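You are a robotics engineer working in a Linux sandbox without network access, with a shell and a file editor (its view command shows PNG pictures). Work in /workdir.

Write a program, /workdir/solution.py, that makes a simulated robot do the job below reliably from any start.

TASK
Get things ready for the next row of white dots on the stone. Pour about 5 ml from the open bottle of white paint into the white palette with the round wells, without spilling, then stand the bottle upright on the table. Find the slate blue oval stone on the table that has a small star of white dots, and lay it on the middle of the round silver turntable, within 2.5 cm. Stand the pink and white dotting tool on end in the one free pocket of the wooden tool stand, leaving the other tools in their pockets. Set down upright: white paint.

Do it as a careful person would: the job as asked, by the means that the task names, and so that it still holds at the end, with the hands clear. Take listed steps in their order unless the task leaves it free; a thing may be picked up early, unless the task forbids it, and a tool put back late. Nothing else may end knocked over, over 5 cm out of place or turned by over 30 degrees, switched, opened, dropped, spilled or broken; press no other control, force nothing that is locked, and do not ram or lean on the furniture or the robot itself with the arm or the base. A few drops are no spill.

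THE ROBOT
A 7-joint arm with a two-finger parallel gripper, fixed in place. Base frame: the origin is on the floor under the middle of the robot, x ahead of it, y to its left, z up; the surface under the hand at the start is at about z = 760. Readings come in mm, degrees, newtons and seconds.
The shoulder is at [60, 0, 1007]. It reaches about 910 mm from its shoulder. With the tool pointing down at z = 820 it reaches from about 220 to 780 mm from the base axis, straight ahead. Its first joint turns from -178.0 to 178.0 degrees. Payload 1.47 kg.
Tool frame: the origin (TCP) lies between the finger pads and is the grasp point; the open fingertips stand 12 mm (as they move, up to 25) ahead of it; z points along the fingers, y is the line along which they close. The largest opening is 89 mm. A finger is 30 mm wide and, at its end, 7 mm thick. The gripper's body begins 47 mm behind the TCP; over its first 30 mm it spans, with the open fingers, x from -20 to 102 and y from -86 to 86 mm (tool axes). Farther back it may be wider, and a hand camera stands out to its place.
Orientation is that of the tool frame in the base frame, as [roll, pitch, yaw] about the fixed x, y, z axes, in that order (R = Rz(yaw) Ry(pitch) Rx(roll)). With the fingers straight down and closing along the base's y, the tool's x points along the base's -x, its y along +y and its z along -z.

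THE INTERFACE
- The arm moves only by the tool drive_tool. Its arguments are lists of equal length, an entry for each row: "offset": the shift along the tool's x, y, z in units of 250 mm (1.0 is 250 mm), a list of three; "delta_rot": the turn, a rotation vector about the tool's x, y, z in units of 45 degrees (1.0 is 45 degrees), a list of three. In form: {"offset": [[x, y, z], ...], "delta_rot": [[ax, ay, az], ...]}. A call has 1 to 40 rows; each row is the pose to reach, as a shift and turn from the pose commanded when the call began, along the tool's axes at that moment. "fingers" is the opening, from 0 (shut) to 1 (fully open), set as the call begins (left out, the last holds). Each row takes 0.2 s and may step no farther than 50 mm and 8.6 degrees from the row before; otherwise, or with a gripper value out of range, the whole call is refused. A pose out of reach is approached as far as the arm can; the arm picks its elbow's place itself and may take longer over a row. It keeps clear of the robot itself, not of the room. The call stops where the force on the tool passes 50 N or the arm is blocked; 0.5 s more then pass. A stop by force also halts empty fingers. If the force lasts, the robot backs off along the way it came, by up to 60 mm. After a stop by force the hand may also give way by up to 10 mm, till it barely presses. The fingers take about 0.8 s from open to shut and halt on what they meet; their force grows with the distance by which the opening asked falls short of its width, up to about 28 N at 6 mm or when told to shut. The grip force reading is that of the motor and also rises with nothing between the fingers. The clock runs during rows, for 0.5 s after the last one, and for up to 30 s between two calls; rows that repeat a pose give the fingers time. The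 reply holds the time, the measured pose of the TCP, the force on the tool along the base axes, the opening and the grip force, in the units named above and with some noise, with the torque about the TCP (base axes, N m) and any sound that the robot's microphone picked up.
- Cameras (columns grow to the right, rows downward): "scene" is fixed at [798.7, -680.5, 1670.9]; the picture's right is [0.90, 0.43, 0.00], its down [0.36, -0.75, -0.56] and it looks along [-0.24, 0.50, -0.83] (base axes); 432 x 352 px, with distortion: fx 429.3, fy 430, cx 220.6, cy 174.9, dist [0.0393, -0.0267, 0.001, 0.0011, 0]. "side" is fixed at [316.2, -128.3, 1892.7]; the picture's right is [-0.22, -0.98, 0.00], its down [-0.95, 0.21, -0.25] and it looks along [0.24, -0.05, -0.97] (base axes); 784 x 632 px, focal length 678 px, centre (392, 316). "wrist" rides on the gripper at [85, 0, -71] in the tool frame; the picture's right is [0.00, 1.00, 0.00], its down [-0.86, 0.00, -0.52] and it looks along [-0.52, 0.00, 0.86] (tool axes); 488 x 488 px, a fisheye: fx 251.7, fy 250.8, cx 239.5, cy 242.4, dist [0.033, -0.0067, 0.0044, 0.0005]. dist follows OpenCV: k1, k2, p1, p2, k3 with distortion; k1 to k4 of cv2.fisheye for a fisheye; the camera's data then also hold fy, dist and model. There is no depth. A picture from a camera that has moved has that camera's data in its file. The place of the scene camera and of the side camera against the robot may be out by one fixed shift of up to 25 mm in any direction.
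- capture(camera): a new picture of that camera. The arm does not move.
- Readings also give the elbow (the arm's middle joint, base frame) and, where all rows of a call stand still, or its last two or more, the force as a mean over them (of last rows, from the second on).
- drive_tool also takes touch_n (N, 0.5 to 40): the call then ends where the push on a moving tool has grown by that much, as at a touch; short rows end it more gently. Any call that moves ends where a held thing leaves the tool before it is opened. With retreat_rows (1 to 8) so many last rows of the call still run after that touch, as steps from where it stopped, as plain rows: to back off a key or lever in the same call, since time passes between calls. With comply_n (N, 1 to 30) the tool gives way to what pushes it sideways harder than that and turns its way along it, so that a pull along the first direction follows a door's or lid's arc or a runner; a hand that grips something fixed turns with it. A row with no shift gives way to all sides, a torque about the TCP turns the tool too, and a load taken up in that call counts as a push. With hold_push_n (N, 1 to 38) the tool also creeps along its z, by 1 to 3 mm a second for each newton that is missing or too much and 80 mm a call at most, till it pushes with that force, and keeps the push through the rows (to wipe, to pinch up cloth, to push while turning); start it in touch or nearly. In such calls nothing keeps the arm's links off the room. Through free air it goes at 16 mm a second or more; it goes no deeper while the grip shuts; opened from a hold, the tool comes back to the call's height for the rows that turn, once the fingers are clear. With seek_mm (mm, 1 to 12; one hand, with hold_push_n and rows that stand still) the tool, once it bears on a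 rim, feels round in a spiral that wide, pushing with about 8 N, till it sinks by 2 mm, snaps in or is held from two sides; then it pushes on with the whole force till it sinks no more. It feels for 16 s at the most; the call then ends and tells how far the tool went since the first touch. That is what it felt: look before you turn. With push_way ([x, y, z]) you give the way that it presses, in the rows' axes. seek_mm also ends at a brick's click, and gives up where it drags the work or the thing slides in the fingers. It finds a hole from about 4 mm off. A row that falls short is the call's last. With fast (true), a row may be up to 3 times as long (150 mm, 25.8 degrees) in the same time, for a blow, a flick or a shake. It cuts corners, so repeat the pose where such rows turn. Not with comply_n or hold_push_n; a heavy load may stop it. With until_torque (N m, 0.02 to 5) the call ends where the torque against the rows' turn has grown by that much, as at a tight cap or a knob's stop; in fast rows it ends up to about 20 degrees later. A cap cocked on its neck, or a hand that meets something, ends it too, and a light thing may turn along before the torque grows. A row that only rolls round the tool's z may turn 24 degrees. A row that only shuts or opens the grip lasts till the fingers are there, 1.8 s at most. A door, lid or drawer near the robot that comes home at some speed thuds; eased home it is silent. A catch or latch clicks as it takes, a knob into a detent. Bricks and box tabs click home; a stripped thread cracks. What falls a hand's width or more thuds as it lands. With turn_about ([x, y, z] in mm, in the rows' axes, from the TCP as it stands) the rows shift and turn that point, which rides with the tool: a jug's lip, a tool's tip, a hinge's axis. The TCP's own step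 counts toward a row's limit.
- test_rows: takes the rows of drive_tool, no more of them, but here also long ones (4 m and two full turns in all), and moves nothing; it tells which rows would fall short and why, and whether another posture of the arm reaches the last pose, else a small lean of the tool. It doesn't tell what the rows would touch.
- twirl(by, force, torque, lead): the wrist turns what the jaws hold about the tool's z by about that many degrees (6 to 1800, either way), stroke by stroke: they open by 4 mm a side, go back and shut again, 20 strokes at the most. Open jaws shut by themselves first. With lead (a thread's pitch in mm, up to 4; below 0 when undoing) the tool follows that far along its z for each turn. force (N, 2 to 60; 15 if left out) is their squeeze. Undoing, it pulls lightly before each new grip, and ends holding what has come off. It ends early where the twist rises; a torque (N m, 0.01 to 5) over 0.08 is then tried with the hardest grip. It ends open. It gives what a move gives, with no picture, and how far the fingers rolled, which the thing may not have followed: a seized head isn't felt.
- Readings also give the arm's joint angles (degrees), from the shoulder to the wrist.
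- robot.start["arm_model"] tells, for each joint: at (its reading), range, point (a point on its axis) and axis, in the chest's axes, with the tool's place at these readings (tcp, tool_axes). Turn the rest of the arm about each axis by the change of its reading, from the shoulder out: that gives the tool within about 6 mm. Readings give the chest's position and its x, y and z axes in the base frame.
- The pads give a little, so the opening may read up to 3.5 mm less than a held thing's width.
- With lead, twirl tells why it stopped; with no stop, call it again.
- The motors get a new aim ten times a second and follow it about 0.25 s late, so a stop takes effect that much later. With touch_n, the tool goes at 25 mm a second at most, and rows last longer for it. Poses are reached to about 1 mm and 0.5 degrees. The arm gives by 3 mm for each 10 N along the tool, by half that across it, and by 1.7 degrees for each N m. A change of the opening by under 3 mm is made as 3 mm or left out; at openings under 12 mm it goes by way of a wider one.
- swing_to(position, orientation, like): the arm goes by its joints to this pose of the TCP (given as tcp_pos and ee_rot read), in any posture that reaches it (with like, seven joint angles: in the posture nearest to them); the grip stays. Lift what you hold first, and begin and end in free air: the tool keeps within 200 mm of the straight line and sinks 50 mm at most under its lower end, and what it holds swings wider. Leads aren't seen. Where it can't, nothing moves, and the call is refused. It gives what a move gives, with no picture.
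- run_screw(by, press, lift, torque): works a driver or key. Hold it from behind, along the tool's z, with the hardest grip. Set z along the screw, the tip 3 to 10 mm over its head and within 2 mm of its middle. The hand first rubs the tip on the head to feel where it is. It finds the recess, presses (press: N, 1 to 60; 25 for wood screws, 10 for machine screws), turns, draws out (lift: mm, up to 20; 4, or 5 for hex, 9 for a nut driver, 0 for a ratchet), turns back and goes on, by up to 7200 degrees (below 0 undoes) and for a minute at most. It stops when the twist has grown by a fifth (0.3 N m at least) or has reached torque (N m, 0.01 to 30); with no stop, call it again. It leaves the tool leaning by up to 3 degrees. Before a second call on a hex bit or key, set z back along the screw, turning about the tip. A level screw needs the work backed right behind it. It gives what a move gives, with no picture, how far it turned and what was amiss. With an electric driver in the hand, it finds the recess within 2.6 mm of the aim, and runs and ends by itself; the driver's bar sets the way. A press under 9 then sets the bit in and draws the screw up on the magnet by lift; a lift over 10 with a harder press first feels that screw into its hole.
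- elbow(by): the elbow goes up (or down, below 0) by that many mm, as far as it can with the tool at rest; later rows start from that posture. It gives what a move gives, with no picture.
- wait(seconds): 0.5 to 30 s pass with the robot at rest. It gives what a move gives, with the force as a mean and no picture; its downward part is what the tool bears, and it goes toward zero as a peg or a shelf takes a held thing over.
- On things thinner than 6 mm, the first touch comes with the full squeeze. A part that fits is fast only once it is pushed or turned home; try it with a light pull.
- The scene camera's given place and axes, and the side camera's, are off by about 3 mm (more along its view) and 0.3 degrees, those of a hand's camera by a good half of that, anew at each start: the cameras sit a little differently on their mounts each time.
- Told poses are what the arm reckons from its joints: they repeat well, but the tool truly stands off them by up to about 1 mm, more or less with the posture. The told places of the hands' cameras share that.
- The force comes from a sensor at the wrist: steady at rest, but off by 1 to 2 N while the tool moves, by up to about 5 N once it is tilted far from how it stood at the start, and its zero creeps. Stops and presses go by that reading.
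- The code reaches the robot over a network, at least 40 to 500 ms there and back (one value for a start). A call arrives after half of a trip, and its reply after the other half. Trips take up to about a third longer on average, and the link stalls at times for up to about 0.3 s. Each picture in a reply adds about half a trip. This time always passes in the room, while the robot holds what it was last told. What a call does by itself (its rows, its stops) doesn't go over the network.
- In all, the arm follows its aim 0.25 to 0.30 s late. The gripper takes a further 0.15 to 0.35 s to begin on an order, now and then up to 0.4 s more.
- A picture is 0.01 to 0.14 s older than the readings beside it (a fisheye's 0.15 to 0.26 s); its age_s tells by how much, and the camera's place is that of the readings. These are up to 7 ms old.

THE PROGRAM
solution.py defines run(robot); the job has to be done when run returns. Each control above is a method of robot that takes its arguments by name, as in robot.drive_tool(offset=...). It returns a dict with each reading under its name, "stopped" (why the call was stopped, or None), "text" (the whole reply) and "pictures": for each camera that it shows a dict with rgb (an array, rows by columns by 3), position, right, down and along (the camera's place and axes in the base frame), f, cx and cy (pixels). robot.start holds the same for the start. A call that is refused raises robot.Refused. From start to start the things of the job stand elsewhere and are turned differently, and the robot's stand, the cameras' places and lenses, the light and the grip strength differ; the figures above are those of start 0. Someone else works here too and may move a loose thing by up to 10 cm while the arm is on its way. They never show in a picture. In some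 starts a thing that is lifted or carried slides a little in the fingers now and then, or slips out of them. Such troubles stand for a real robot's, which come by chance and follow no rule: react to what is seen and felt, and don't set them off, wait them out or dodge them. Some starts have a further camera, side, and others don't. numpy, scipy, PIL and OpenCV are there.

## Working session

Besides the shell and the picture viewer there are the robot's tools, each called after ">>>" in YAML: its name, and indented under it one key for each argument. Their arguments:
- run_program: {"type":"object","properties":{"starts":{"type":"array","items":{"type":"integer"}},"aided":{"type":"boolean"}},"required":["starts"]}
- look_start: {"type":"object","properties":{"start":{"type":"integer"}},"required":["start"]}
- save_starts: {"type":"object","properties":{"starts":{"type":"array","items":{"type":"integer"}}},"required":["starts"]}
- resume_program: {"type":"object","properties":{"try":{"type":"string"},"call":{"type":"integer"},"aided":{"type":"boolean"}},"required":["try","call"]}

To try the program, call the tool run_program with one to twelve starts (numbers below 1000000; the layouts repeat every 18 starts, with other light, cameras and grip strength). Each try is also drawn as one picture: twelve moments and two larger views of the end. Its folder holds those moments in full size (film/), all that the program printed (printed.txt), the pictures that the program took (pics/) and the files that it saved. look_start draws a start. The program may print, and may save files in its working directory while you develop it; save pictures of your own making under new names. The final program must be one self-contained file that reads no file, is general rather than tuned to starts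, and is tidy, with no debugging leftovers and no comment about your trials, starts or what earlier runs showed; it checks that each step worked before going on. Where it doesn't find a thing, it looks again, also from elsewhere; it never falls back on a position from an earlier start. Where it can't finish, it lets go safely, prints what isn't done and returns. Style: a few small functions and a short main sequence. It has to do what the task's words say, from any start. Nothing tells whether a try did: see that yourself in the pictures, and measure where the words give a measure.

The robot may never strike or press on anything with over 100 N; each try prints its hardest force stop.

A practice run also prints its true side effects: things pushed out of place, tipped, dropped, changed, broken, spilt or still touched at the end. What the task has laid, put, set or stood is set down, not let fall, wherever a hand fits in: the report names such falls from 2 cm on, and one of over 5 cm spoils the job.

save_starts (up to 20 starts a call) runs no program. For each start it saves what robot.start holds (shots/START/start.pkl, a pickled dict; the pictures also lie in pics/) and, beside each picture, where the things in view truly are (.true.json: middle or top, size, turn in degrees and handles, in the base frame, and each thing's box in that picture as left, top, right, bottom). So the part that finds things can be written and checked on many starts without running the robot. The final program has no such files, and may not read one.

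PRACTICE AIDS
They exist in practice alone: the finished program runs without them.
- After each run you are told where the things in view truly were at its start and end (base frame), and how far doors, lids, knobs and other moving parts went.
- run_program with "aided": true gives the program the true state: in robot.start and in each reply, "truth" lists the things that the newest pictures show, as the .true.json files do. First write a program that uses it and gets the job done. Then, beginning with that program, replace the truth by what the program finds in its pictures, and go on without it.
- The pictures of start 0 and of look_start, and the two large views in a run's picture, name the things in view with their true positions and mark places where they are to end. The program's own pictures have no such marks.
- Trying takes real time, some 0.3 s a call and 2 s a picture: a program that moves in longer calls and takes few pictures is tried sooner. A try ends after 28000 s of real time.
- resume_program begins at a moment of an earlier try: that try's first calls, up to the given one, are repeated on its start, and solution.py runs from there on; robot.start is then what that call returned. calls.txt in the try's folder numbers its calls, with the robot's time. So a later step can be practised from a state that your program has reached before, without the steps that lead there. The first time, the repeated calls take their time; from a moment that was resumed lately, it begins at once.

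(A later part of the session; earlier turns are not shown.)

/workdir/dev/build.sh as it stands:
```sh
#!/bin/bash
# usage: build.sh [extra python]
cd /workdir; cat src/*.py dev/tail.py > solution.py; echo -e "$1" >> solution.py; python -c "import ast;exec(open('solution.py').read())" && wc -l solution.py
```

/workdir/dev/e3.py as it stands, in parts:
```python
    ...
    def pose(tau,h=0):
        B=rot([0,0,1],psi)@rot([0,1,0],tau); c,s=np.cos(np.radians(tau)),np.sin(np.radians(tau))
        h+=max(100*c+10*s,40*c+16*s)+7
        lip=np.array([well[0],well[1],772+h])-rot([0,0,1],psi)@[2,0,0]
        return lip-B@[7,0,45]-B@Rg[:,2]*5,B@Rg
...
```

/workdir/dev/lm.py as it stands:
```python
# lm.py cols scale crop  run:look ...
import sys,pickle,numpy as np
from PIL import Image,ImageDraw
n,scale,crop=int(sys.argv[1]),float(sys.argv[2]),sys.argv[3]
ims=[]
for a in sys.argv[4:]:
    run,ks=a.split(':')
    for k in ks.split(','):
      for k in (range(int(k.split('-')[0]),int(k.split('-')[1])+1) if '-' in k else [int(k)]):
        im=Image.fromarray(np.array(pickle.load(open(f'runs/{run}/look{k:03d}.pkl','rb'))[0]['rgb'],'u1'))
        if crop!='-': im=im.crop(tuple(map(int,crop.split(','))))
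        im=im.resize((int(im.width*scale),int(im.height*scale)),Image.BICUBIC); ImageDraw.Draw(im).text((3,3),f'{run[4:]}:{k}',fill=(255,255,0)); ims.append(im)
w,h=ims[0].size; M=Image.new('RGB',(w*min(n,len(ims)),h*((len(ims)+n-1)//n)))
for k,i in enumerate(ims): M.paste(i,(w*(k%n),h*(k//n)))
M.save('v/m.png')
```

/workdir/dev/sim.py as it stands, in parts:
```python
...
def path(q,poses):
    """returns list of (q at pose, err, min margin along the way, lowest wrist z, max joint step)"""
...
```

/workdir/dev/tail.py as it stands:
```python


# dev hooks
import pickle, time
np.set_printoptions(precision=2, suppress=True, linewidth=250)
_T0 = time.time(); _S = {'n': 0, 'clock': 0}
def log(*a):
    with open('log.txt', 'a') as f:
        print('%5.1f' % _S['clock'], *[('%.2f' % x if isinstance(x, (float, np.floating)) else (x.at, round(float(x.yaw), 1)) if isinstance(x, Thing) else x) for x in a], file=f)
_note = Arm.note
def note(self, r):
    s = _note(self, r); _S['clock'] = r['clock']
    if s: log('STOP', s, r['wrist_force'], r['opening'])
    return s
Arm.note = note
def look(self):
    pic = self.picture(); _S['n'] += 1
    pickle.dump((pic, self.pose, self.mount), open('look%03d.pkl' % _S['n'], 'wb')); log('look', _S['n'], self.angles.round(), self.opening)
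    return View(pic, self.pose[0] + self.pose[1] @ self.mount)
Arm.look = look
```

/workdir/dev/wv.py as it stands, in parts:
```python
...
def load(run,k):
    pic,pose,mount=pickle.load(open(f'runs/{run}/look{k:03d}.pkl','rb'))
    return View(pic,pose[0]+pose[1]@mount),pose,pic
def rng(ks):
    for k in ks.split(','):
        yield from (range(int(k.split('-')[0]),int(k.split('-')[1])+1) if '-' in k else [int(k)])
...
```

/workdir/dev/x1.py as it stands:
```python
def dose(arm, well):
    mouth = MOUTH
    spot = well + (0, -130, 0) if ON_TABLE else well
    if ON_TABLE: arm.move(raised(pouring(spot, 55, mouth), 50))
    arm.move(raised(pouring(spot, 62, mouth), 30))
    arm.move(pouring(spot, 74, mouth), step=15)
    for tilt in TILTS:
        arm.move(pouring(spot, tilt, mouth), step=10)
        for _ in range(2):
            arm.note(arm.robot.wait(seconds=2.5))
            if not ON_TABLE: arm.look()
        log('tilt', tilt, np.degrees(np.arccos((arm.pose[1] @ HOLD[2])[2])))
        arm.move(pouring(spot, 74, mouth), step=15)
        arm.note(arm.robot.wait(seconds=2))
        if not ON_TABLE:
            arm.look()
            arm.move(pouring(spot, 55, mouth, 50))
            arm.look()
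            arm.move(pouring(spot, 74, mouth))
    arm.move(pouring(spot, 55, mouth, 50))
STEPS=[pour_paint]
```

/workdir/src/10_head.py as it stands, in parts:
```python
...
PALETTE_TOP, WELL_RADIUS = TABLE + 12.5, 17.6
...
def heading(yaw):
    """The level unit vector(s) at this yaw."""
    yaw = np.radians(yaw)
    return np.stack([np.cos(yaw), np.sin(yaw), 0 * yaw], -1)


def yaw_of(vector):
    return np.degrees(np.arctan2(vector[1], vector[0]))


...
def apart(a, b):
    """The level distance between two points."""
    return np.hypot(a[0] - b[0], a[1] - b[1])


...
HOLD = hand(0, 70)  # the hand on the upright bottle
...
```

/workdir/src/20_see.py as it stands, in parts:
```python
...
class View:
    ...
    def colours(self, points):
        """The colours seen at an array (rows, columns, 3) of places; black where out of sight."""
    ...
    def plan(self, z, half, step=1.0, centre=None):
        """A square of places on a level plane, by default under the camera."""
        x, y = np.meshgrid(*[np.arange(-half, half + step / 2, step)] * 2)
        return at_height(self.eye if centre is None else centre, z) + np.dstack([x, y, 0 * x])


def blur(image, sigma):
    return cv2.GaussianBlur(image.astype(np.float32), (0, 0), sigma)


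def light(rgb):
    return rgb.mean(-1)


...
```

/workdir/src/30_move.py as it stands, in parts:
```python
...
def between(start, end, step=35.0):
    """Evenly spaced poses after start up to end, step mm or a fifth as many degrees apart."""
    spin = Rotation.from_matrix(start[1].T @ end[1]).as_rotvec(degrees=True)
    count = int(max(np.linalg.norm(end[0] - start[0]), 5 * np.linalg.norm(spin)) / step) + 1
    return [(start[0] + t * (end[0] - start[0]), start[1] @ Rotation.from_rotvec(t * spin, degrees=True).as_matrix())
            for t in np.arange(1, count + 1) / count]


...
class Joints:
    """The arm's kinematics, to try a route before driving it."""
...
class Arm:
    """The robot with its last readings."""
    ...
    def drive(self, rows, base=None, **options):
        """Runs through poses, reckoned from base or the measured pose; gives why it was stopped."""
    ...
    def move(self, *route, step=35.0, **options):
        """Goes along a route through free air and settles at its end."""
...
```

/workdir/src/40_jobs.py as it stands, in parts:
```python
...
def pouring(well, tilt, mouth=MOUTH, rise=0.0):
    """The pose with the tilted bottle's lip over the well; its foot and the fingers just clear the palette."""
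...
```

```bash
cd /workdir; grep -v look runs/012_start0/log.txt | cut -c1-150; python dev/wv.py 8 012_start0:784.5,4.7:7-30; dev/build.sh "$(cat dev/x1.py)\nON_TABLE=True; TILTS=[84,85,85.7,86.4,87.1,87.8]"
```

```text
  9.5 palette (array([784.01,   5.09, 772.5 ]), 37.1)
 21.2 bottle (array([279.57, 111.5 , 860.  ]), 0.0)
 30.2 mouth [ 1.35 -0.53 -1.47] 0.98
 34.6 palette (array([783.7 ,   4.73, 772.5 ]), 37.1)
 47.3 tilt 84 83.77
 63.9 tilt 85 85.36
 80.4 tilt 85.70 85.51
 97.0 tilt 86.40 86.16
114.0 tilt 87.10 87.40
130.9 tilt 87.80 88.02
149.7 STOP stopped in row 9: the force on the tool changed by as much as was asked; the commanded pose now lies on the row's line, as far along as the
149.7 set down [-0.34 -0.13  0.39]
822 solution.py
```

View /workdir/v/m.png

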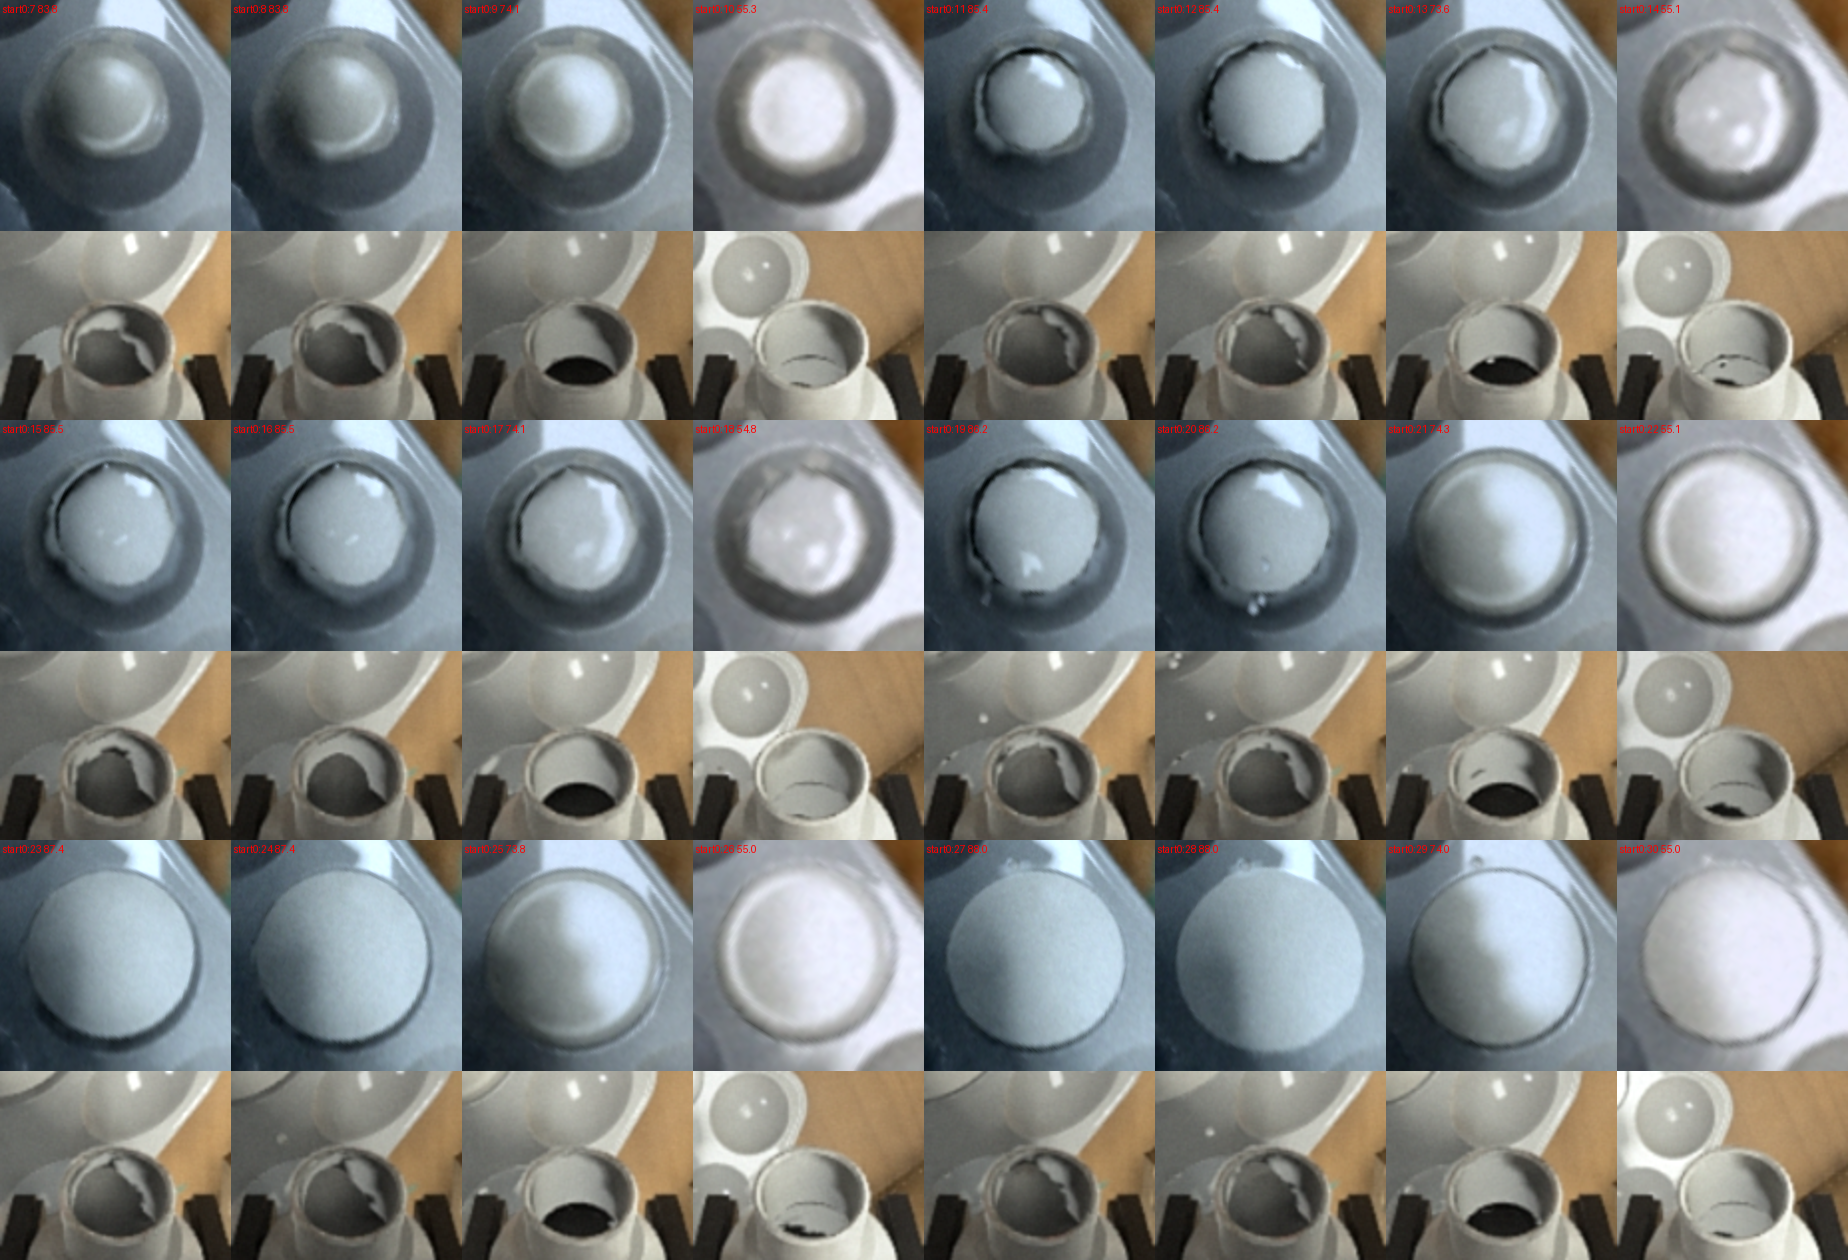

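>>> run_program:
  starts: [0]
  aided: true

```text
start 0: the program ran to its end; ended at 137 s after 62 calls; force stops 0; side effects: spilled 6 ml or g; something was spilt; picture: runs/013_start0/film.png
truly, at the start (base frame, mm): white paint bottle middle [279.0, 112.0, 810.0], turned 57.0 degrees; paint palette middle [766.0, -8.0, 766.0], turned 37.0 degrees; craft table top [620.0, -150.0, 760.0], turned -90.0 degrees; slate blue oval stone middle [622.0, -18.0, 770.0], turned -87.0 degrees; turntable top top [580.0, -420.0, 793.0], turned -90.0 degrees; pink and white dotting tool middle [703.0, -206.0, 766.0], turned 4.0 degrees; free tool stand pocket top [862.0, -258.0, 768.0], turned -90.0 degrees; paint bottle cap middle [410.0, 100.0, 767.0], turned -90.0 degrees; paper towel middle [638.0, -138.0, 760.0], its own corners [[507.0, 10.0, 760.0], [489.0, -269.0, 760.0], [769.0, -287.0, 760.0], [786.0, -7.0, 760.0]], 100% lying open; blue paint pot middle [610.0, 100.0, 774.0], turned -90.0 degrees
truly, at the end (base frame, mm): white paint bottle middle [280.0, 111.0, 810.0], turned 45.0 degrees; paint palette middle [766.0, -8.0, 766.0], turned 37.0 degrees; craft table top [620.0, -150.0, 760.0], turned -90.0 degrees; slate blue oval stone middle [622.0, -18.0, 770.0], turned -87.0 degrees; turntable top top [580.0, -420.0, 793.0], turned -90.0 degrees; pink and white dotting tool middle [703.0, -206.0, 766.0], turned 4.0 degrees; free tool stand pocket top [862.0, -258.0, 768.0], turned -90.0 degrees; paint bottle cap middle [410.0, 100.0, 767.0], turned -90.0 degrees; small mixing cup middle [545.0, 195.0, 780.0], turned -90.0 degrees; blue paint pot middle [610.0, 100.0, 774.0], turned -90.0 degrees; pink pot lid middle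 [650.0, 185.0, 784.0], turned -90.0 degrees; paint bottle cap middle [750.0, 140.0, 856.0], turned -105.0 degrees; pink paint pot middle [650.0, 185.0, 773.0], turned -90.0 degrees; bare oval cement stone middle [550.0, 310.0, 769.0], turned -102.0 degrees; wooden stirring stick middle [603.0, 270.0, 761.0], turned -94.0 degrees; teal pot lid middle [665.0, 260.0, 784.0], turned -90.0 degrees
truly, parts that move: dial turns from 0 (shut) to 355 (open) degrees: 0 at the start, 0 to 0 on the way, 0 at the end
```

```bash
cd /workdir; grep tilt runs/013_start0/log.txt; grep capture runs/012_start0/calls.txt | awk '{printf "%d:%s ", NR-1, $1}'; echo; cat > dev/resume.py <<'E'
def resumed(robot, start, run):
    arm = Arm.__new__(Arm)
    arm.robot, arm.holding = robot, True
    arm.joints = Joints(pickle.load(open(f'/workdir/shots/{start}/start.pkl', 'rb')))
    arm.mount = pickle.load(open(f'/workdir/runs/{run}/look001.pkl', 'rb'))[2]
    arm.note(robot.start)
    return arm
E
ls shots | tr '\n' ' '; cat > dev/x2.py <<'E'
def run(robot):
    arm = resumed(robot, 0, '012_start0')
    spot = np.array([700, -130, 772.5])
    arm.move(pouring(spot, 55, rise=90), pouring(spot, 90, rise=80))
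    arm.drive(between(arm.pose, pouring(spot, 125, rise=90), 15))
    arm.note(robot.wait(seconds=20))
    print(np.degrees(np.arccos((arm.pose[1] @ HOLD[2])[2])))
E
dev/build.sh "$(cat dev/resume.py dev/x2.py)"
```

```text
 49.0 tilt 84 84.00
 61.8 tilt 85 84.92
 74.5 tilt 85.70 85.71
 87.4 tilt 86.40 86.49
100.6 tilt 87.10 87.07
113.7 tilt 87.80 87.60
0:3 1:5 2:7 3:9 4:12 5:17 6:19 7:24 8:26 9:29 10:31 11:35 12:37 13:40 14:42 15:46 16:48 17:51 18:53 19:57 20:59 21:62 22:64 23:68 24:70 25:73 26:75 27:79 28:81 29:84 30:86 31:89 32:95 
0 1 10 100 11 12 13 14 15 16 17 2 28 3 4 46 5 6 64 7 8 82 9 814 solution.py
```

>>> resume_program:
  try: "012_start0"
  call: 31
  aided: true

```text
start 0: the program ran to its end; ended at 80 s after 3 calls; force stops 0; side effects: paint white tipped; spilled 31 ml or g; paint white is still touched; something was spilt; picture: runs/014_start0/film.png
truly, at the start (base frame, mm): white paint bottle middle [279.0, 112.0, 810.0], turned 57.0 degrees; paint palette middle [766.0, -8.0, 766.0], turned 37.0 degrees; craft table top [620.0, -150.0, 760.0], turned -90.0 degrees; slate blue oval stone middle [622.0, -18.0, 770.0], turned -87.0 degrees; turntable top top [580.0, -420.0, 793.0], turned -90.0 degrees; pink and white dotting tool middle [703.0, -206.0, 766.0], turned 4.0 degrees; free tool stand pocket top [862.0, -258.0, 768.0], turned -90.0 degrees; paint bottle cap middle [410.0, 100.0, 767.0], turned -90.0 degrees; paper towel middle [638.0, -138.0, 760.0], its own corners [[507.0, 10.0, 760.0], [489.0, -269.0, 760.0], [769.0, -287.0, 760.0], [786.0, -7.0, 760.0]], 100% lying open; blue paint pot middle [610.0, 100.0, 774.0], turned -90.0 degrees
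truly, at the end (base frame, mm): white paint bottle middle [685.0, -165.0, 903.0], turned -17.0 degrees; paint palette middle [766.0, -8.0, 766.0], turned 37.0 degrees; craft table top [620.0, -150.0, 760.0], turned -90.0 degrees; slate blue oval stone middle [622.0, -18.0, 770.0], turned -87.0 degrees; turntable top top [580.0, -420.0, 793.0], turned -90.0 degrees; pink and white dotting tool middle [703.0, -206.0, 766.0], turned 4.0 degrees; free tool stand pocket top [862.0, -258.0, 768.0], turned -90.0 degrees; paper towel middle [638.0, -138.0, 760.0], its own corners [[507.0, 10.0, 760.0], [489.0, -269.0, 760.0], [769.0, -287.0, 760.0], [786.0, -7.0, 760.0]], 100% lying open; yellow and white dotting tool middle [864.0, -158.0, 836.0], turned -43.0 degrees; teal and white dotting tool middle [864.0, -124.0, 836.0], turned -47.0 degrees; purple and white dotting tool middle [864.0, -192.0, 836.0], turned -43.0 degrees; green and white dotting tool middle [864.0, -226.0, 836.0], turned -43.0 degrees; orange dotting rod middle [898.0, -156.0, 828.0], turned -90.0 degrees; cotton swab middle [685.0, -335.0, 762.0], turned -86.0 degrees; yellow dotting rod middle [898.0, -190.0, 828.0], turned -90.0 degrees; cotton swab middle [663.0, -335.0, 762.0], turned -93.0 degrees
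truly, parts that move: dial turns from 0 (shut) to 355 (open) degrees: 0 at the start, 0 to 0 on the way, 0 at the end
124.80890018580462
```

>>> resume_program:
  try: "012_start0"
  call: 64
  aided: true

```text
start 0: the program ran to its end; ended at 130 s after 3 calls; force stops 0; side effects: paint white tipped; spilled 29 ml or g; paint white is still touched; something was spilt; picture: runs/015_start0/film.png
truly, at the start (base frame, mm): white paint bottle middle [279.0, 112.0, 810.0], turned 57.0 degrees; paint palette middle [766.0, -8.0, 766.0], turned 37.0 degrees; craft table top [620.0, -150.0, 760.0], turned -90.0 degrees; slate blue oval stone middle [622.0, -18.0, 770.0], turned -87.0 degrees; turntable top top [580.0, -420.0, 793.0], turned -90.0 degrees; pink and white dotting tool middle [703.0, -206.0, 766.0], turned 4.0 degrees; free tool stand pocket top [862.0, -258.0, 768.0], turned -90.0 degrees; paint bottle cap middle [410.0, 100.0, 767.0], turned -90.0 degrees; paper towel middle [638.0, -138.0, 760.0], its own corners [[507.0, 10.0, 760.0], [489.0, -269.0, 760.0], [769.0, -287.0, 760.0], [786.0, -7.0, 760.0]], 100% lying open; blue paint pot middle [610.0, 100.0, 774.0], turned -90.0 degrees
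truly, at the end (base frame, mm): white paint bottle middle [685.0, -166.0, 903.0], turned -16.0 degrees; paint palette middle [766.0, -8.0, 766.0], turned 37.0 degrees; craft table top [620.0, -150.0, 760.0], turned -90.0 degrees; slate blue oval stone middle [622.0, -18.0, 770.0], turned -87.0 degrees; turntable top top [580.0, -420.0, 793.0], turned -90.0 degrees; pink and white dotting tool middle [703.0, -206.0, 766.0], turned 4.0 degrees; free tool stand pocket top [862.0, -258.0, 768.0], turned -90.0 degrees; paper towel middle [638.0, -138.0, 760.0], its own corners [[507.0, 10.0, 760.0], [489.0, -269.0, 760.0], [769.0, -287.0, 760.0], [787.0, -7.0, 760.0]], 100% lying open; yellow and white dotting tool middle [864.0, -158.0, 836.0], turned -43.0 degrees; purple and white dotting tool middle [864.0, -192.0, 836.0], turned -43.0 degrees; teal and white dotting tool middle [864.0, -124.0, 836.0], turned -47.0 degrees; green and white dotting tool middle [864.0, -226.0, 836.0], turned -43.0 degrees; orange dotting rod middle [898.0, -156.0, 828.0], turned -90.0 degrees; cotton swab middle [685.0, -335.0, 762.0], turned -86.0 degrees; cotton swab middle [663.0, -335.0, 762.0], turned -93.0 degrees; yellow dotting rod middle [898.0, -190.0, 828.0], turned -90.0 degrees
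truly, parts that move: dial turns from 0 (shut) to 355 (open) degrees: 0 at the start, 0 to 0 on the way, 0 at the end
125.01838024250742
```

>>> resume_program:
  try: "012_start0"
  call: 75
  aided: true

```text
start 0: the program ran to its end; ended at 147 s after 3 calls; force stops 0; side effects: paint white tipped; spilled 27 ml or g; paint white is still touched; something was spilt; picture: runs/016_start0/film.png
truly, at the start (base frame, mm): white paint bottle middle [279.0, 112.0, 810.0], turned 57.0 degrees; paint palette middle [766.0, -8.0, 766.0], turned 37.0 degrees; craft table top [620.0, -150.0, 760.0], turned -90.0 degrees; slate blue oval stone middle [622.0, -18.0, 770.0], turned -87.0 degrees; turntable top top [580.0, -420.0, 793.0], turned -90.0 degrees; pink and white dotting tool middle [703.0, -206.0, 766.0], turned 4.0 degrees; free tool stand pocket top [862.0, -258.0, 768.0], turned -90.0 degrees; paint bottle cap middle [410.0, 100.0, 767.0], turned -90.0 degrees; paper towel middle [638.0, -138.0, 760.0], its own corners [[507.0, 10.0, 760.0], [489.0, -269.0, 760.0], [769.0, -287.0, 760.0], [786.0, -7.0, 760.0]], 100% lying open; blue paint pot middle [610.0, 100.0, 774.0], turned -90.0 degrees
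truly, at the end (base frame, mm): white paint bottle middle [685.0, -166.0, 903.0], turned -18.0 degrees; paint palette middle [766.0, -8.0, 766.0], turned 37.0 degrees; craft table top [620.0, -150.0, 760.0], turned -90.0 degrees; slate blue oval stone middle [622.0, -18.0, 770.0], turned -87.0 degrees; turntable top top [580.0, -420.0, 793.0], turned -90.0 degrees; pink and white dotting tool middle [703.0, -206.0, 766.0], turned 4.0 degrees; free tool stand pocket top [862.0, -258.0, 768.0], turned -90.0 degrees; paper towel middle [638.0, -138.0, 760.0], its own corners [[507.0, 10.0, 760.0], [489.0, -269.0, 760.0], [769.0, -287.0, 760.0], [787.0, -7.0, 760.0]], 100% lying open; yellow and white dotting tool middle [864.0, -158.0, 836.0], turned -43.0 degrees; teal and white dotting tool middle [864.0, -124.0, 836.0], turned -47.0 degrees; purple and white dotting tool middle [864.0, -192.0, 836.0], turned -43.0 degrees; green and white dotting tool middle [864.0, -226.0, 836.0], turned -43.0 degrees; orange dotting rod middle [898.0, -156.0, 828.0], turned -90.0 degrees; cotton swab middle [685.0, -335.0, 762.0], turned -86.0 degrees; cotton swab middle [663.0, -335.0, 762.0], turned -93.0 degrees; yellow dotting rod middle [898.0, -190.0, 828.0], turned -90.0 degrees
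truly, parts that move: dial turns from 0 (shut) to 355 (open) degrees: 0 at the start, 0 to 0 on the way, 0 at the end
125.11451762347731
```

>>> resume_program:
  try: "012_start0"
  call: 86
  aided: true

```text
start 0: the program ran to its end; ended at 164 s after 3 calls; force stops 0; side effects: paint white tipped; spilled 26 ml or g; paint white is still touched; something was spilt; picture: runs/017_start0/film.png
truly, at the start (base frame, mm): white paint bottle middle [279.0, 112.0, 810.0], turned 57.0 degrees; paint palette middle [766.0, -8.0, 766.0], turned 37.0 degrees; craft table top [620.0, -150.0, 760.0], turned -90.0 degrees; slate blue oval stone middle [622.0, -18.0, 770.0], turned -87.0 degrees; turntable top top [580.0, -420.0, 793.0], turned -90.0 degrees; pink and white dotting tool middle [703.0, -206.0, 766.0], turned 4.0 degrees; free tool stand pocket top [862.0, -258.0, 768.0], turned -90.0 degrees; paint bottle cap middle [410.0, 100.0, 767.0], turned -90.0 degrees; paper towel middle [638.0, -138.0, 760.0], its own corners [[507.0, 10.0, 760.0], [489.0, -269.0, 760.0], [769.0, -287.0, 760.0], [786.0, -7.0, 760.0]], 100% lying open; blue paint pot middle [610.0, 100.0, 774.0], turned -90.0 degrees
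truly, at the end (base frame, mm): white paint bottle middle [686.0, -166.0, 903.0], turned -18.0 degrees; paint palette middle [766.0, -8.0, 766.0], turned 37.0 degrees; craft table top [620.0, -150.0, 760.0], turned -90.0 degrees; slate blue oval stone middle [622.0, -18.0, 770.0], turned -87.0 degrees; turntable top top [580.0, -420.0, 793.0], turned -90.0 degrees; pink and white dotting tool middle [703.0, -206.0, 766.0], turned 4.0 degrees; free tool stand pocket top [862.0, -258.0, 768.0], turned -90.0 degrees; paper towel middle [638.0, -138.0, 760.0], its own corners [[507.0, 10.0, 760.0], [489.0, -269.0, 760.0], [769.0, -287.0, 760.0], [787.0, -7.0, 760.0]], 100% lying open; yellow and white dotting tool middle [864.0, -158.0, 836.0], turned -43.0 degrees; purple and white dotting tool middle [864.0, -192.0, 836.0], turned -43.0 degrees; teal and white dotting tool middle [864.0, -124.0, 836.0], turned -47.0 degrees; green and white dotting tool middle [864.0, -226.0, 836.0], turned -43.0 degrees; orange dotting rod middle [898.0, -156.0, 828.0], turned -90.0 degrees; cotton swab middle [685.0, -335.0, 762.0], turned -86.0 degrees; yellow dotting rod middle [898.0, -190.0, 828.0], turned -90.0 degrees; red dotting rod middle [898.0, -122.0, 828.0], turned -90.0 degrees
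truly, parts that move: dial turns from 0 (shut) to 355 (open) degrees: 0 at the start, 0 to 0 on the way, 0 at the end
124.9222336074636
```

```bash
cd /workdir; cat > dev/x3.py <<'E'
def run(robot):
    arm = resumed(robot, 0, '012_start0')
    spot = np.array([783.7, 4.73, 772.5])
    arm.move(pouring(spot, 74))
    for tilt in (88.8, 89.8, 90.8):
        arm.move(pouring(spot, tilt), step=10)
        arm.note(arm.robot.wait(seconds=5))
        arm.look()
        print(round(np.degrees(np.arccos((arm.pose[1] @ HOLD[2])[2])), 2))
        arm.move(pouring(spot, 74), step=15)
        arm.note(arm.robot.wait(seconds=2))
        arm.look()
E
dev/build.sh "$(cat dev/resume.py dev/x3.py)"
```

```text
819 solution.py
```

>>> resume_program:
  try: "012_start0"
  call: 86
  aided: true

```text
start 0: the program ran to its end; ended at 179 s after 19 calls; force stops 0; side effects: paint white tipped; paint white is still touched; picture: runs/018_start0/film.png
truly, at the start (base frame, mm): white paint bottle middle [279.0, 112.0, 810.0], turned 57.0 degrees; paint palette middle [766.0, -8.0, 766.0], turned 37.0 degrees; craft table top [620.0, -150.0, 760.0], turned -90.0 degrees; slate blue oval stone middle [622.0, -18.0, 770.0], turned -87.0 degrees; turntable top top [580.0, -420.0, 793.0], turned -90.0 degrees; pink and white dotting tool middle [703.0, -206.0, 766.0], turned 4.0 degrees; free tool stand pocket top [862.0, -258.0, 768.0], turned -90.0 degrees; paint bottle cap middle [410.0, 100.0, 767.0], turned -90.0 degrees; paper towel middle [638.0, -138.0, 760.0], its own corners [[507.0, 10.0, 760.0], [489.0, -269.0, 760.0], [769.0, -287.0, 760.0], [786.0, -7.0, 760.0]], 100% lying open; blue paint pot middle [610.0, 100.0, 774.0], turned -90.0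 degrees
truly, at the end (base frame, mm): white paint bottle middle [774.0, -47.0, 817.0], turned -10.0 degrees; paint palette middle [766.0, -8.0, 766.0], turned 37.0 degrees; craft table top [620.0, -150.0, 760.0], turned -90.0 degrees; slate blue oval stone middle [622.0, -18.0, 770.0], turned -87.0 degrees; turntable top top [580.0, -420.0, 793.0], turned -90.0 degrees; pink and white dotting tool middle [703.0, -206.0, 766.0], turned 4.0 degrees; free tool stand pocket top [862.0, -258.0, 768.0], turned -90.0 degrees; teal and white dotting tool middle [864.0, -124.0, 836.0], turned -47.0 degrees; yellow and white dotting tool middle [864.0, -158.0, 836.0], turned -43.0 degrees; red dotting rod middle [898.0, -122.0, 828.0], turned -90.0 degrees; dial middle [930.0, 0.0, 808.0], turned to 0.0 degrees (shut 0.0, open 355.0); kitchen timer middle [930.0, 0.0, 777.0], turned -85.0 degrees; orange dotting rod middle [898.0, -156.0, 828.0], turned -90.0 degrees; purple and white dotting tool middle [864.0, -192.0, 836.0], turned -43.0 degrees; paper towel middle [638.0, -138.0, 760.0], its own corners [[507.0, 10.0, 760.0], [489.0, -269.0, 760.0], [769.0, -287.0, 760.0], [787.0, -7.0, 760.0]], 100% lying open; blue paint bottle middle [750.0, 140.0, 810.0], turned -105.0 degrees
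truly, parts that move: dial turns from 0 (shut) to 355 (open) degrees: 0 at the start, 0 to 0 on the way, 0 at the end
88.92
90.25
90.65
```

```bash
cd /workdir; python dev/wv.py 8 012_start0:784.5,4.7:29 018_start0:784.5,4.7:1-6; cp v/m.png v/m1.png; python dev/lm.py 3 1.6 60,60,380,300 018_start0:2,4,6; python - <<'E'
from PIL import Image
a,b=Image.open('/workdir/v/m1.png'),Image.open('/workdir/v/m.png'); M=Image.new('RGB',(max(a.width,b.width),231+b.height)); M.paste(a.crop((0,0,a.width,231)),(0,0)); M.paste(b,(0,231)); M.save('/workdir/v/m.png')
E
```

```text
(no output)
```

View /workdir/v/m.png

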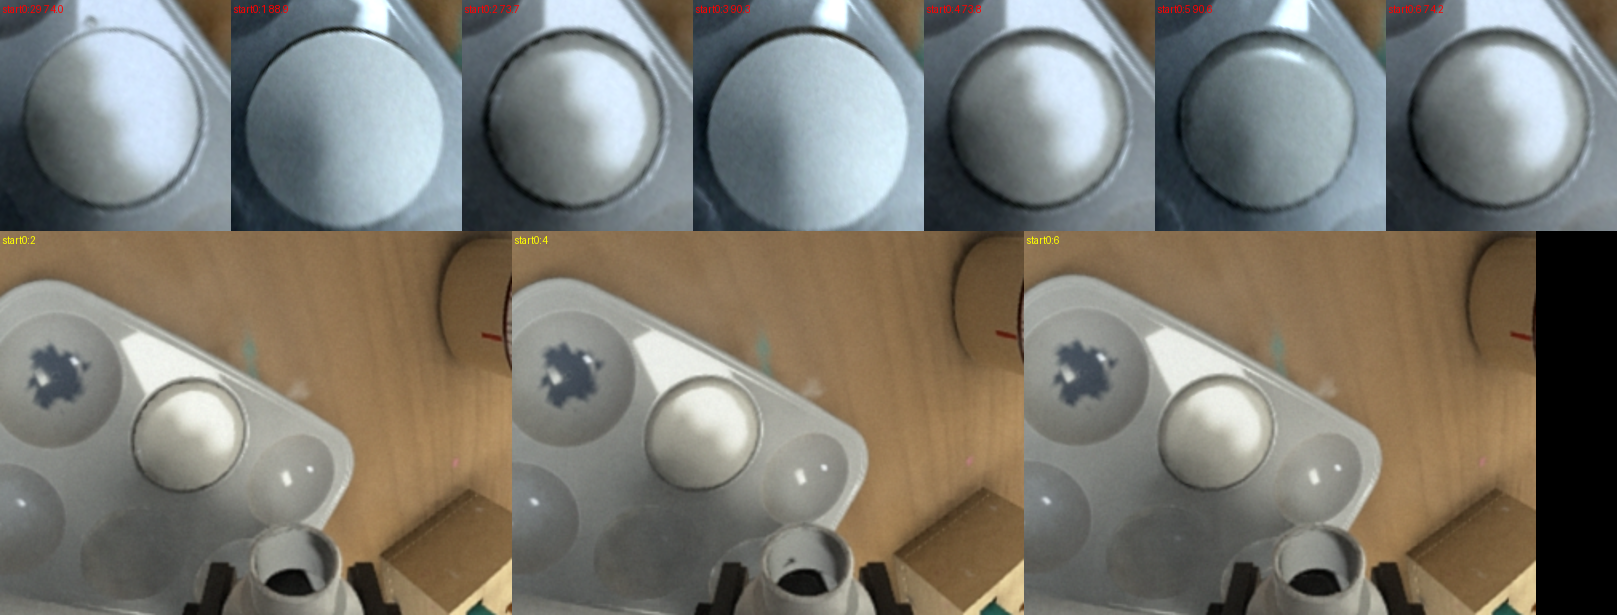

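```bash
cd /workdir; cat > dev/pv.py <<'E'
# pv.py RUN:x,y:looks  : unwrapped far wall (rows: radius 8..22 upward, columns: angle -90..90 about the far side)
import sys; sys.path.insert(0,'dev')
from wv import *
if __name__=='__main__':
  n=int(sys.argv[1]); ims=[]
  for a in sys.argv[2:]:
    run,xy,ks=a.split(':'); c=np.array([*map(float,xy.split(',')),PALETTE_TOP])
    for k in rng(ks):
        v,pose,pic=load(run,k); far=yaw_of(c-v.eye)
        P=c+np.multiply.outer(np.arange(22,8,-0.1),heading(far+np.arange(-90,90,1.2)))
        im=v.colours(P); lo,hi=np.percentile(im,[0.5,99]); t=Image.fromarray(np.clip((im-lo*.8)/(hi-lo*.8)*255,0,255).astype('u1'))
        T=Image.new('RGB',(230,142)); T.paste(t,(0,0)); d=ImageDraw.Draw(T)
        pr=np.median(np.log(light(im[:,42:108])),1); d.line([(190+100*(p-np.median(pr)),i) for i,p in enumerate(pr)],fill=(255,255,0)); d.line([(150,44),(230,44)],fill=(255,0,0))
        d.text((2,128),f'{run[9:]}:{k} {np.degrees(np.arccos((pose[1]@HOLD[2])[2])):.1f} v{np.degrees(np.arctan2(apart(c,v.eye),v.eye[2]-c[2])):.0f} d{np.linalg.norm(c-v.eye):.0f}',fill=(255,0,0)); ims.append(T)
  w,h=ims[0].size; M=Image.new('RGB',(w*min(n,len(ims)),h*((len(ims)+n-1)//n)))
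  for k,i in enumerate(ims): M.paste(i,(w*(k%n),h*(k//n)))
  M.save('v/m.png')
E
python dev/pv.py 7 012_start0:784.5,4.7:8,12,16,20-30 010_start0:784.5,4.7:28-31 018_start0:784.5,4.7:1-3 010_start5:542,357.5:70,77-82
```

```text
(no output)
```

View /workdir/v/m.png

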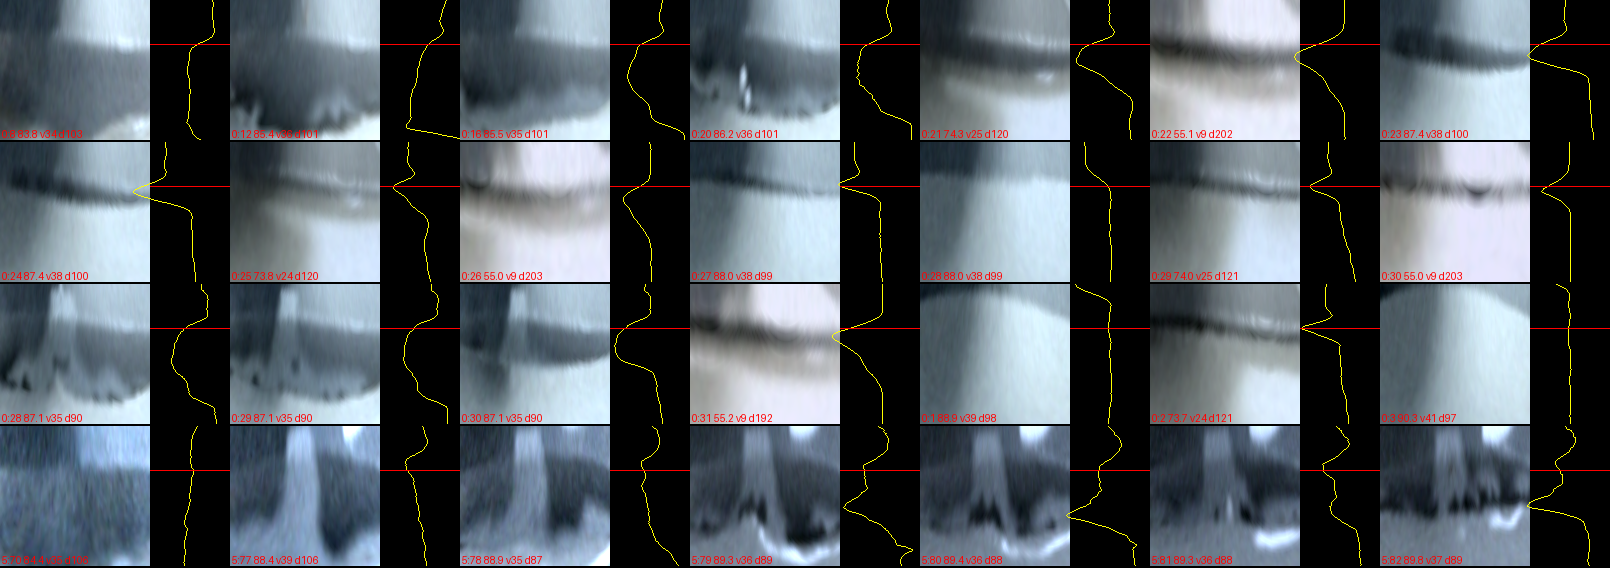

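```bash
cd /workdir; python dev/wv.py 8 010_start5:542,357.5:7,71,72,79-83; grep -n "capture" runs/010_start5/calls.txt | tail -4; grep -A3 "look 8[0-3] " runs/010_start5/log.txt | cut -c1-120
```

```text
171:171 187.8 s capture
173:173 191.2 s capture
175:175 194.4 s capture
180:180 203.5 s capture
183.8 look 80 [ 75.  34. -43. 121. -26.  10. -43.] 32.60
183.8 mouth [  6.25   1.28 -10.33] 0.44
183.8 well [1.74 0.72 0.  ] 17.10 0.78 paint [-1.51 -0.6  -3.  ] 12.73 0.98
183.8 tilt 89.50 shine [0.45 0.48 0.51 0.55 0.58 0.66 0.75 0.8  0.87 0.92 0.94 0.97 0.94] poured 3.79
185.7 look 81 [ 75.  34. -43. 121. -26.  10. -43.] 32.60
185.7 mouth [ 6.04  0.97 -9.42] 0.44
185.7 well [1.71 0.28 0.  ] 17.10 0.87 paint [-1.12 -0.4  -3.  ] 12.72 0.95
185.7 tilt 89.50 shine [0.46 0.5  0.51 0.55 0.6  0.67 0.74 0.8  0.83 0.87 0.94 0.96 0.97] poured 3.78
187.7 look 82 [ 76.  34. -43. 121. -26.  10. -43.] 32.60
187.7 mouth [  6.65   1.23 -10.7 ] 0.49
187.7 well [1.74 0.93 0.  ] 17.10 0.90 paint [-0.96 -1.18 -3.  ] 14.07 1.00
187.7 tilt 90.00 shine [0.48 0.5  0.54 0.58 0.64 0.7  0.76 0.83 0.85 0.9  0.92 0.93 0.96] poured 5.19
191.1 look 83 [ 12.  18.  20. 124.  16.  11. -88.] 32.60
194.3 look 84 [ -34.    4.   33.  140.   61.   84. -145.] 32.60
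199.3 STOP stopped in row 7: the force on the tool changed by as much as was asked; the commanded pose now lies on the r
199.3 set down [ 0.74 -0.49  4.05]
```

View /workdir/v/m.png

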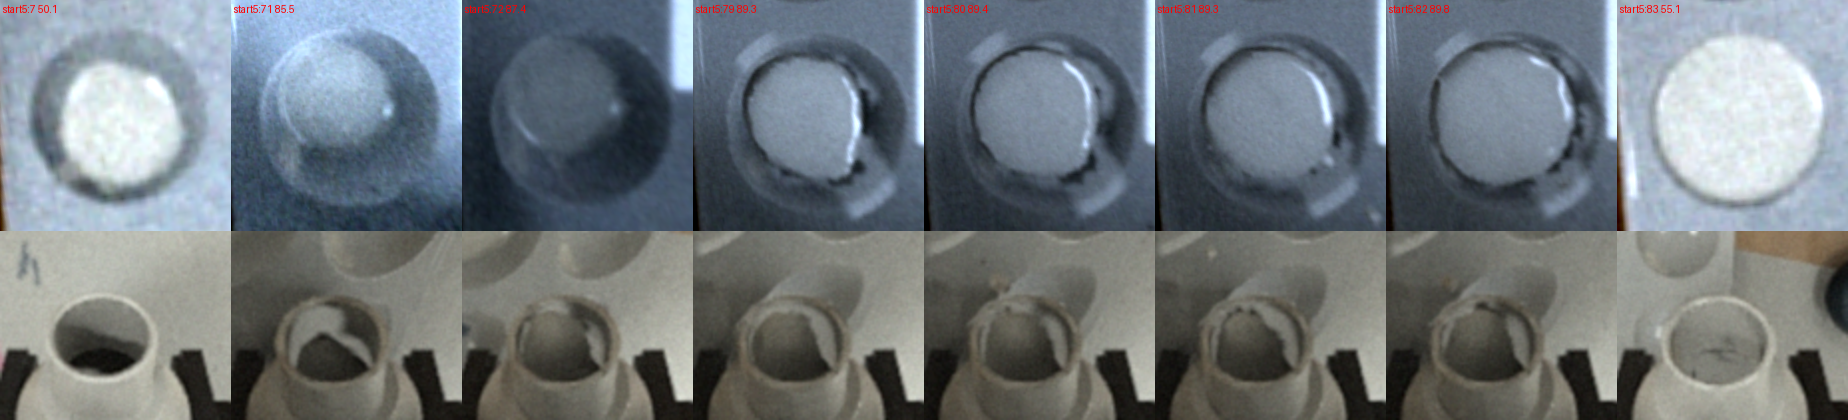

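```bash
cd /workdir; grep look runs/010_start5/log.txt | awk '{print $3,$NF}' | tr '\n' ';' | cut -c1-900; echo; cat > dev/t14.py <<'E'
import sys; sys.path.insert(0,'dev')
from wv import *
np.set_printoptions(precision=2, suppress=True, linewidth=250)
def fine(v,c):
    P=v.plan(c[2]-4,14,0.4,c); L=np.log(light(v.colours(P))+10); return (blur(L,1.2)-blur(L,4))[np.hypot(*(P-c)[...,:2].transpose(2,0,1))<13]
def edge(v,c):
    far=yaw_of(c-v.eye); a=far+np.arange(-75,76,5.0)
    es=np.arange(9,23,0.1)
    out=[]
    def sc(e):
        r=16.2+0.45*(e-14.3) if e>14.3 else e+1.9
        P=c+(e-r)*heading(far)+np.multiply.outer(r+np.array([-0.9,-0.4,0.4,0.9]),heading(a))
        L=np.log(light(v.colours(P))+10); return np.mean(np.tanh((L[0]+L[1]-L[2]-L[3])/2/0.08))
    s=np.array([sc(e) for e in es]); s2=ndimage.gaussian_filter1d(s,3); return es[s2.argmax()],s2.max()
if __name__=='__main__':
 for a in sys.argv[1:]:
    run,xy,ks=a.split(':'); c=np.array([*map(float,xy.split(',')),PALETTE_TOP]); prev=None
    for k in rng(ks):
        v,pose,pic=load(run,k); f=fine(v,c)
        d=0 if prev is None else np.percentile(abs(f-prev),97); prev=f
        print(k,'%.1f'%np.degrees(np.arccos((pose[1]@HOLD[2])[2])),'d=%.3f r=%.3f'%(d,np.percentile(-f,98)),'e=%.1f %.2f'%edge(v,c),end=' | ')
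    print()
E
python dev/t14.py 010_start0:784.5,4.7:14-31 012_start0:784.5,4.7:7-30 018_start0:784.5,4.7:1-6 010_start5:542,357.5:64-83
```

```text
1 89.00;2 89.00;3 89.00;4 89.00;5 89.00;6 32.60;7 32.60;8 32.60;9 32.60;10 32.60;11 32.60;12 32.60;13 32.60;14 32.60;15 32.60;16 32.60;17 32.60;18 32.60;19 32.60;20 32.60;21 32.60;22 32.60;23 32.60;24 32.60;25 32.60;26 32.60;27 32.60;28 32.60;29 32.60;30 32.60;31 32.60;32 32.60;33 32.60;34 32.60;35 32.60;36 32.60;37 32.60;38 32.60;39 32.60;40 32.60;41 32.60;42 32.60;43 32.60;44 32.60;45 32.60;46 32.60;47 32.60;48 32.60;49 32.60;50 32.60;51 32.60;52 32.60;53 32.60;54 32.60;55 32.60;56 32.60;57 32.60;58 32.60;59 32.60;60 32.60;61 32.60;62 32.60;63 32.60;64 32.60;65 32.60;66 32.60;67 32.60;68 32.60;69 32.60;70 32.60;71 32.60;72 32.60;73 32.60;74 32.60;75 32.60;76 32.60;77 32.60;78 32.60;79 32.60;80 32.60;81 32.60;82 32.60;83 32.60;84 32.60;85 44.20;

14 74.1 d=0.000 r=0.051 e=9.7 0.86 | 15 76.0 d=0.029 r=0.047 e=9.7 0.83 | 16 78.1 d=0.034 r=0.048 e=9.0 0.85 | 17 78.8 d=0.023 r=0.047 e=9.0 0.85 | 18 80.9 d=0.036 r=0.049 e=9.0 0.71 | 19 81.9 d=0.023 r=0.048 e=9.0 0.62 | 20 82.2 d=0.014 r=0.047 e=9.0 0.62 | 21 82.9 d=0.016 r=0.051 e=9.0 0.49 | 22 83.4 d=0.027 r=0.048 e=9.0 0.45 | 23 84.0 d=0.035 r=0.045 e=9.0 0.56 | 24 84.0 d=0.155 r=0.148 e=9.0 0.57 | 25 85.4 d=0.138 r=0.162 e=9.0 0.64 | 26 86.1 d=0.253 r=0.178 e=9.0 0.33 | 27 86.8 d=0.205 r=0.208 e=9.0 0.79 | 28 87.1 d=0.235 r=0.119 e=10.0 0.89 | 29 87.1 d=0.098 r=0.086 e=10.3 0.89 | 30 87.1 d=0.122 r=0.013 e=13.9 0.78 | 31 55.2 d=0.034 r=0.020 e=14.8 0.88 | 
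7 83.8 d=0.000 r=0.047 e=9.0 0.55 | 8 83.8 d=0.048 r=0.049 e=9.0 0.75 | 9 74.1 d=0.062 r=0.048 e=9.9 0.93 | 10 55.3 d=0.037 r=0.036 e=11.0 0.84 | 11 85.4 d=0.187 r=0.172 e=9.0 0.62 | 12 85.4 d=0.221 r=0.165 e=9.0 0.91 | 13 73.6 d=0.141 r=0.123 e=9.9 0.93 | 14 55.1 d=0.082 r=0.051 e=10.6 0.91 | 15 85.5 d=0.117 r=0.164 e=9.6 0.93 | 16 85.5 d=0.013 r=0.160 e=9.6 0.94 | 17 74.1 d=0.071 r=0.123 e=10.4 0.97 | 18 54.8 d=0.099 r=0.065 e=10.6 0.96 | 19 86.2 d=0.126 r=0.128 e=9.9 0.95 | 20 86.2 d=0.103 r=0.118 e=10.1 0.88 | 21 74.3 d=0.132 r=0.022 e=13.8 0.93 | 22 55.1 d=0.032 r=0.023 e=14.5 0.93 | 23 87.4 d=0.027 r=0.010 e=14.8 0.91 | 24 87.4 d=0.010 r=0.014 e=15.4 0.82 | 25 73.8 d=0.024 r=0.020 e=15.8 0.77 | 26 55.0 d=0.023 r=0.016 e=15.2 0.68 | 27 88.0 d=0.020 r=0.015 e=16.7 0.81 | 28 88.0 d=0.012 r=0.017 e=18.6 0.90 | 29 74.0 d=0.024 r=0.020 e=16.2 0.74 | 30 55.0 d=0.023 r=0.007 e=16.1 0.88 | 
1 88.9 d=0.000 r=0.016 e=21.1 0.85 | 2 73.7 d=0.065 r=0.027 e=16.1 0.67 | 3 90.3 d=0.063 r=0.016 e=22.1 0.87 | 4 73.8 d=0.059 r=0.024 e=16.1 0.84 | 5 90.6 d=0.082 r=0.027 e=16.6 0.52 | 6 74.2 d=0.083 r=0.024 e=16.1 0.83 | 
64 81.3 d=0.000 r=0.049 e=9.0 0.71 | 65 81.7 d=0.022 r=0.054 e=9.0 0.59 | 66 82.3 d=0.023 r=0.052 e=9.0 0.62 | 67 82.8 d=0.024 r=0.052 e=9.0 0.59 | 68 83.2 d=0.025 r=0.048 e=9.0 0.47 | 69 83.9 d=0.038 r=0.049 e=9.0 0.30 | 70 84.4 d=0.031 r=0.045 e=9.0 0.18 | 71 85.5 d=0.033 r=0.047 e=9.0 0.06 | 72 87.4 d=0.043 r=0.044 e=9.0 0.28 | 73 87.4 d=0.161 r=0.147 e=9.0 0.56 | 74 87.4 d=0.184 r=0.157 e=9.0 0.68 | 75 87.4 d=0.173 r=0.166 e=10.5 0.67 | 76 87.8 d=0.128 r=0.149 e=9.5 0.55 | 77 88.4 d=0.148 r=0.143 e=10.1 0.56 | 78 88.9 d=0.175 r=0.155 e=9.0 0.77 | 79 89.3 d=0.207 r=0.171 e=9.7 0.60 | 80 89.4 d=0.195 r=0.172 e=10.7 0.84 | 81 89.3 d=0.110 r=0.166 e=12.7 0.78 | 82 89.8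 d=0.138 r=0.130 e=12.6 0.96 | 83 55.1 d=0.120 r=0.011 e=17.3 0.73 | 
```

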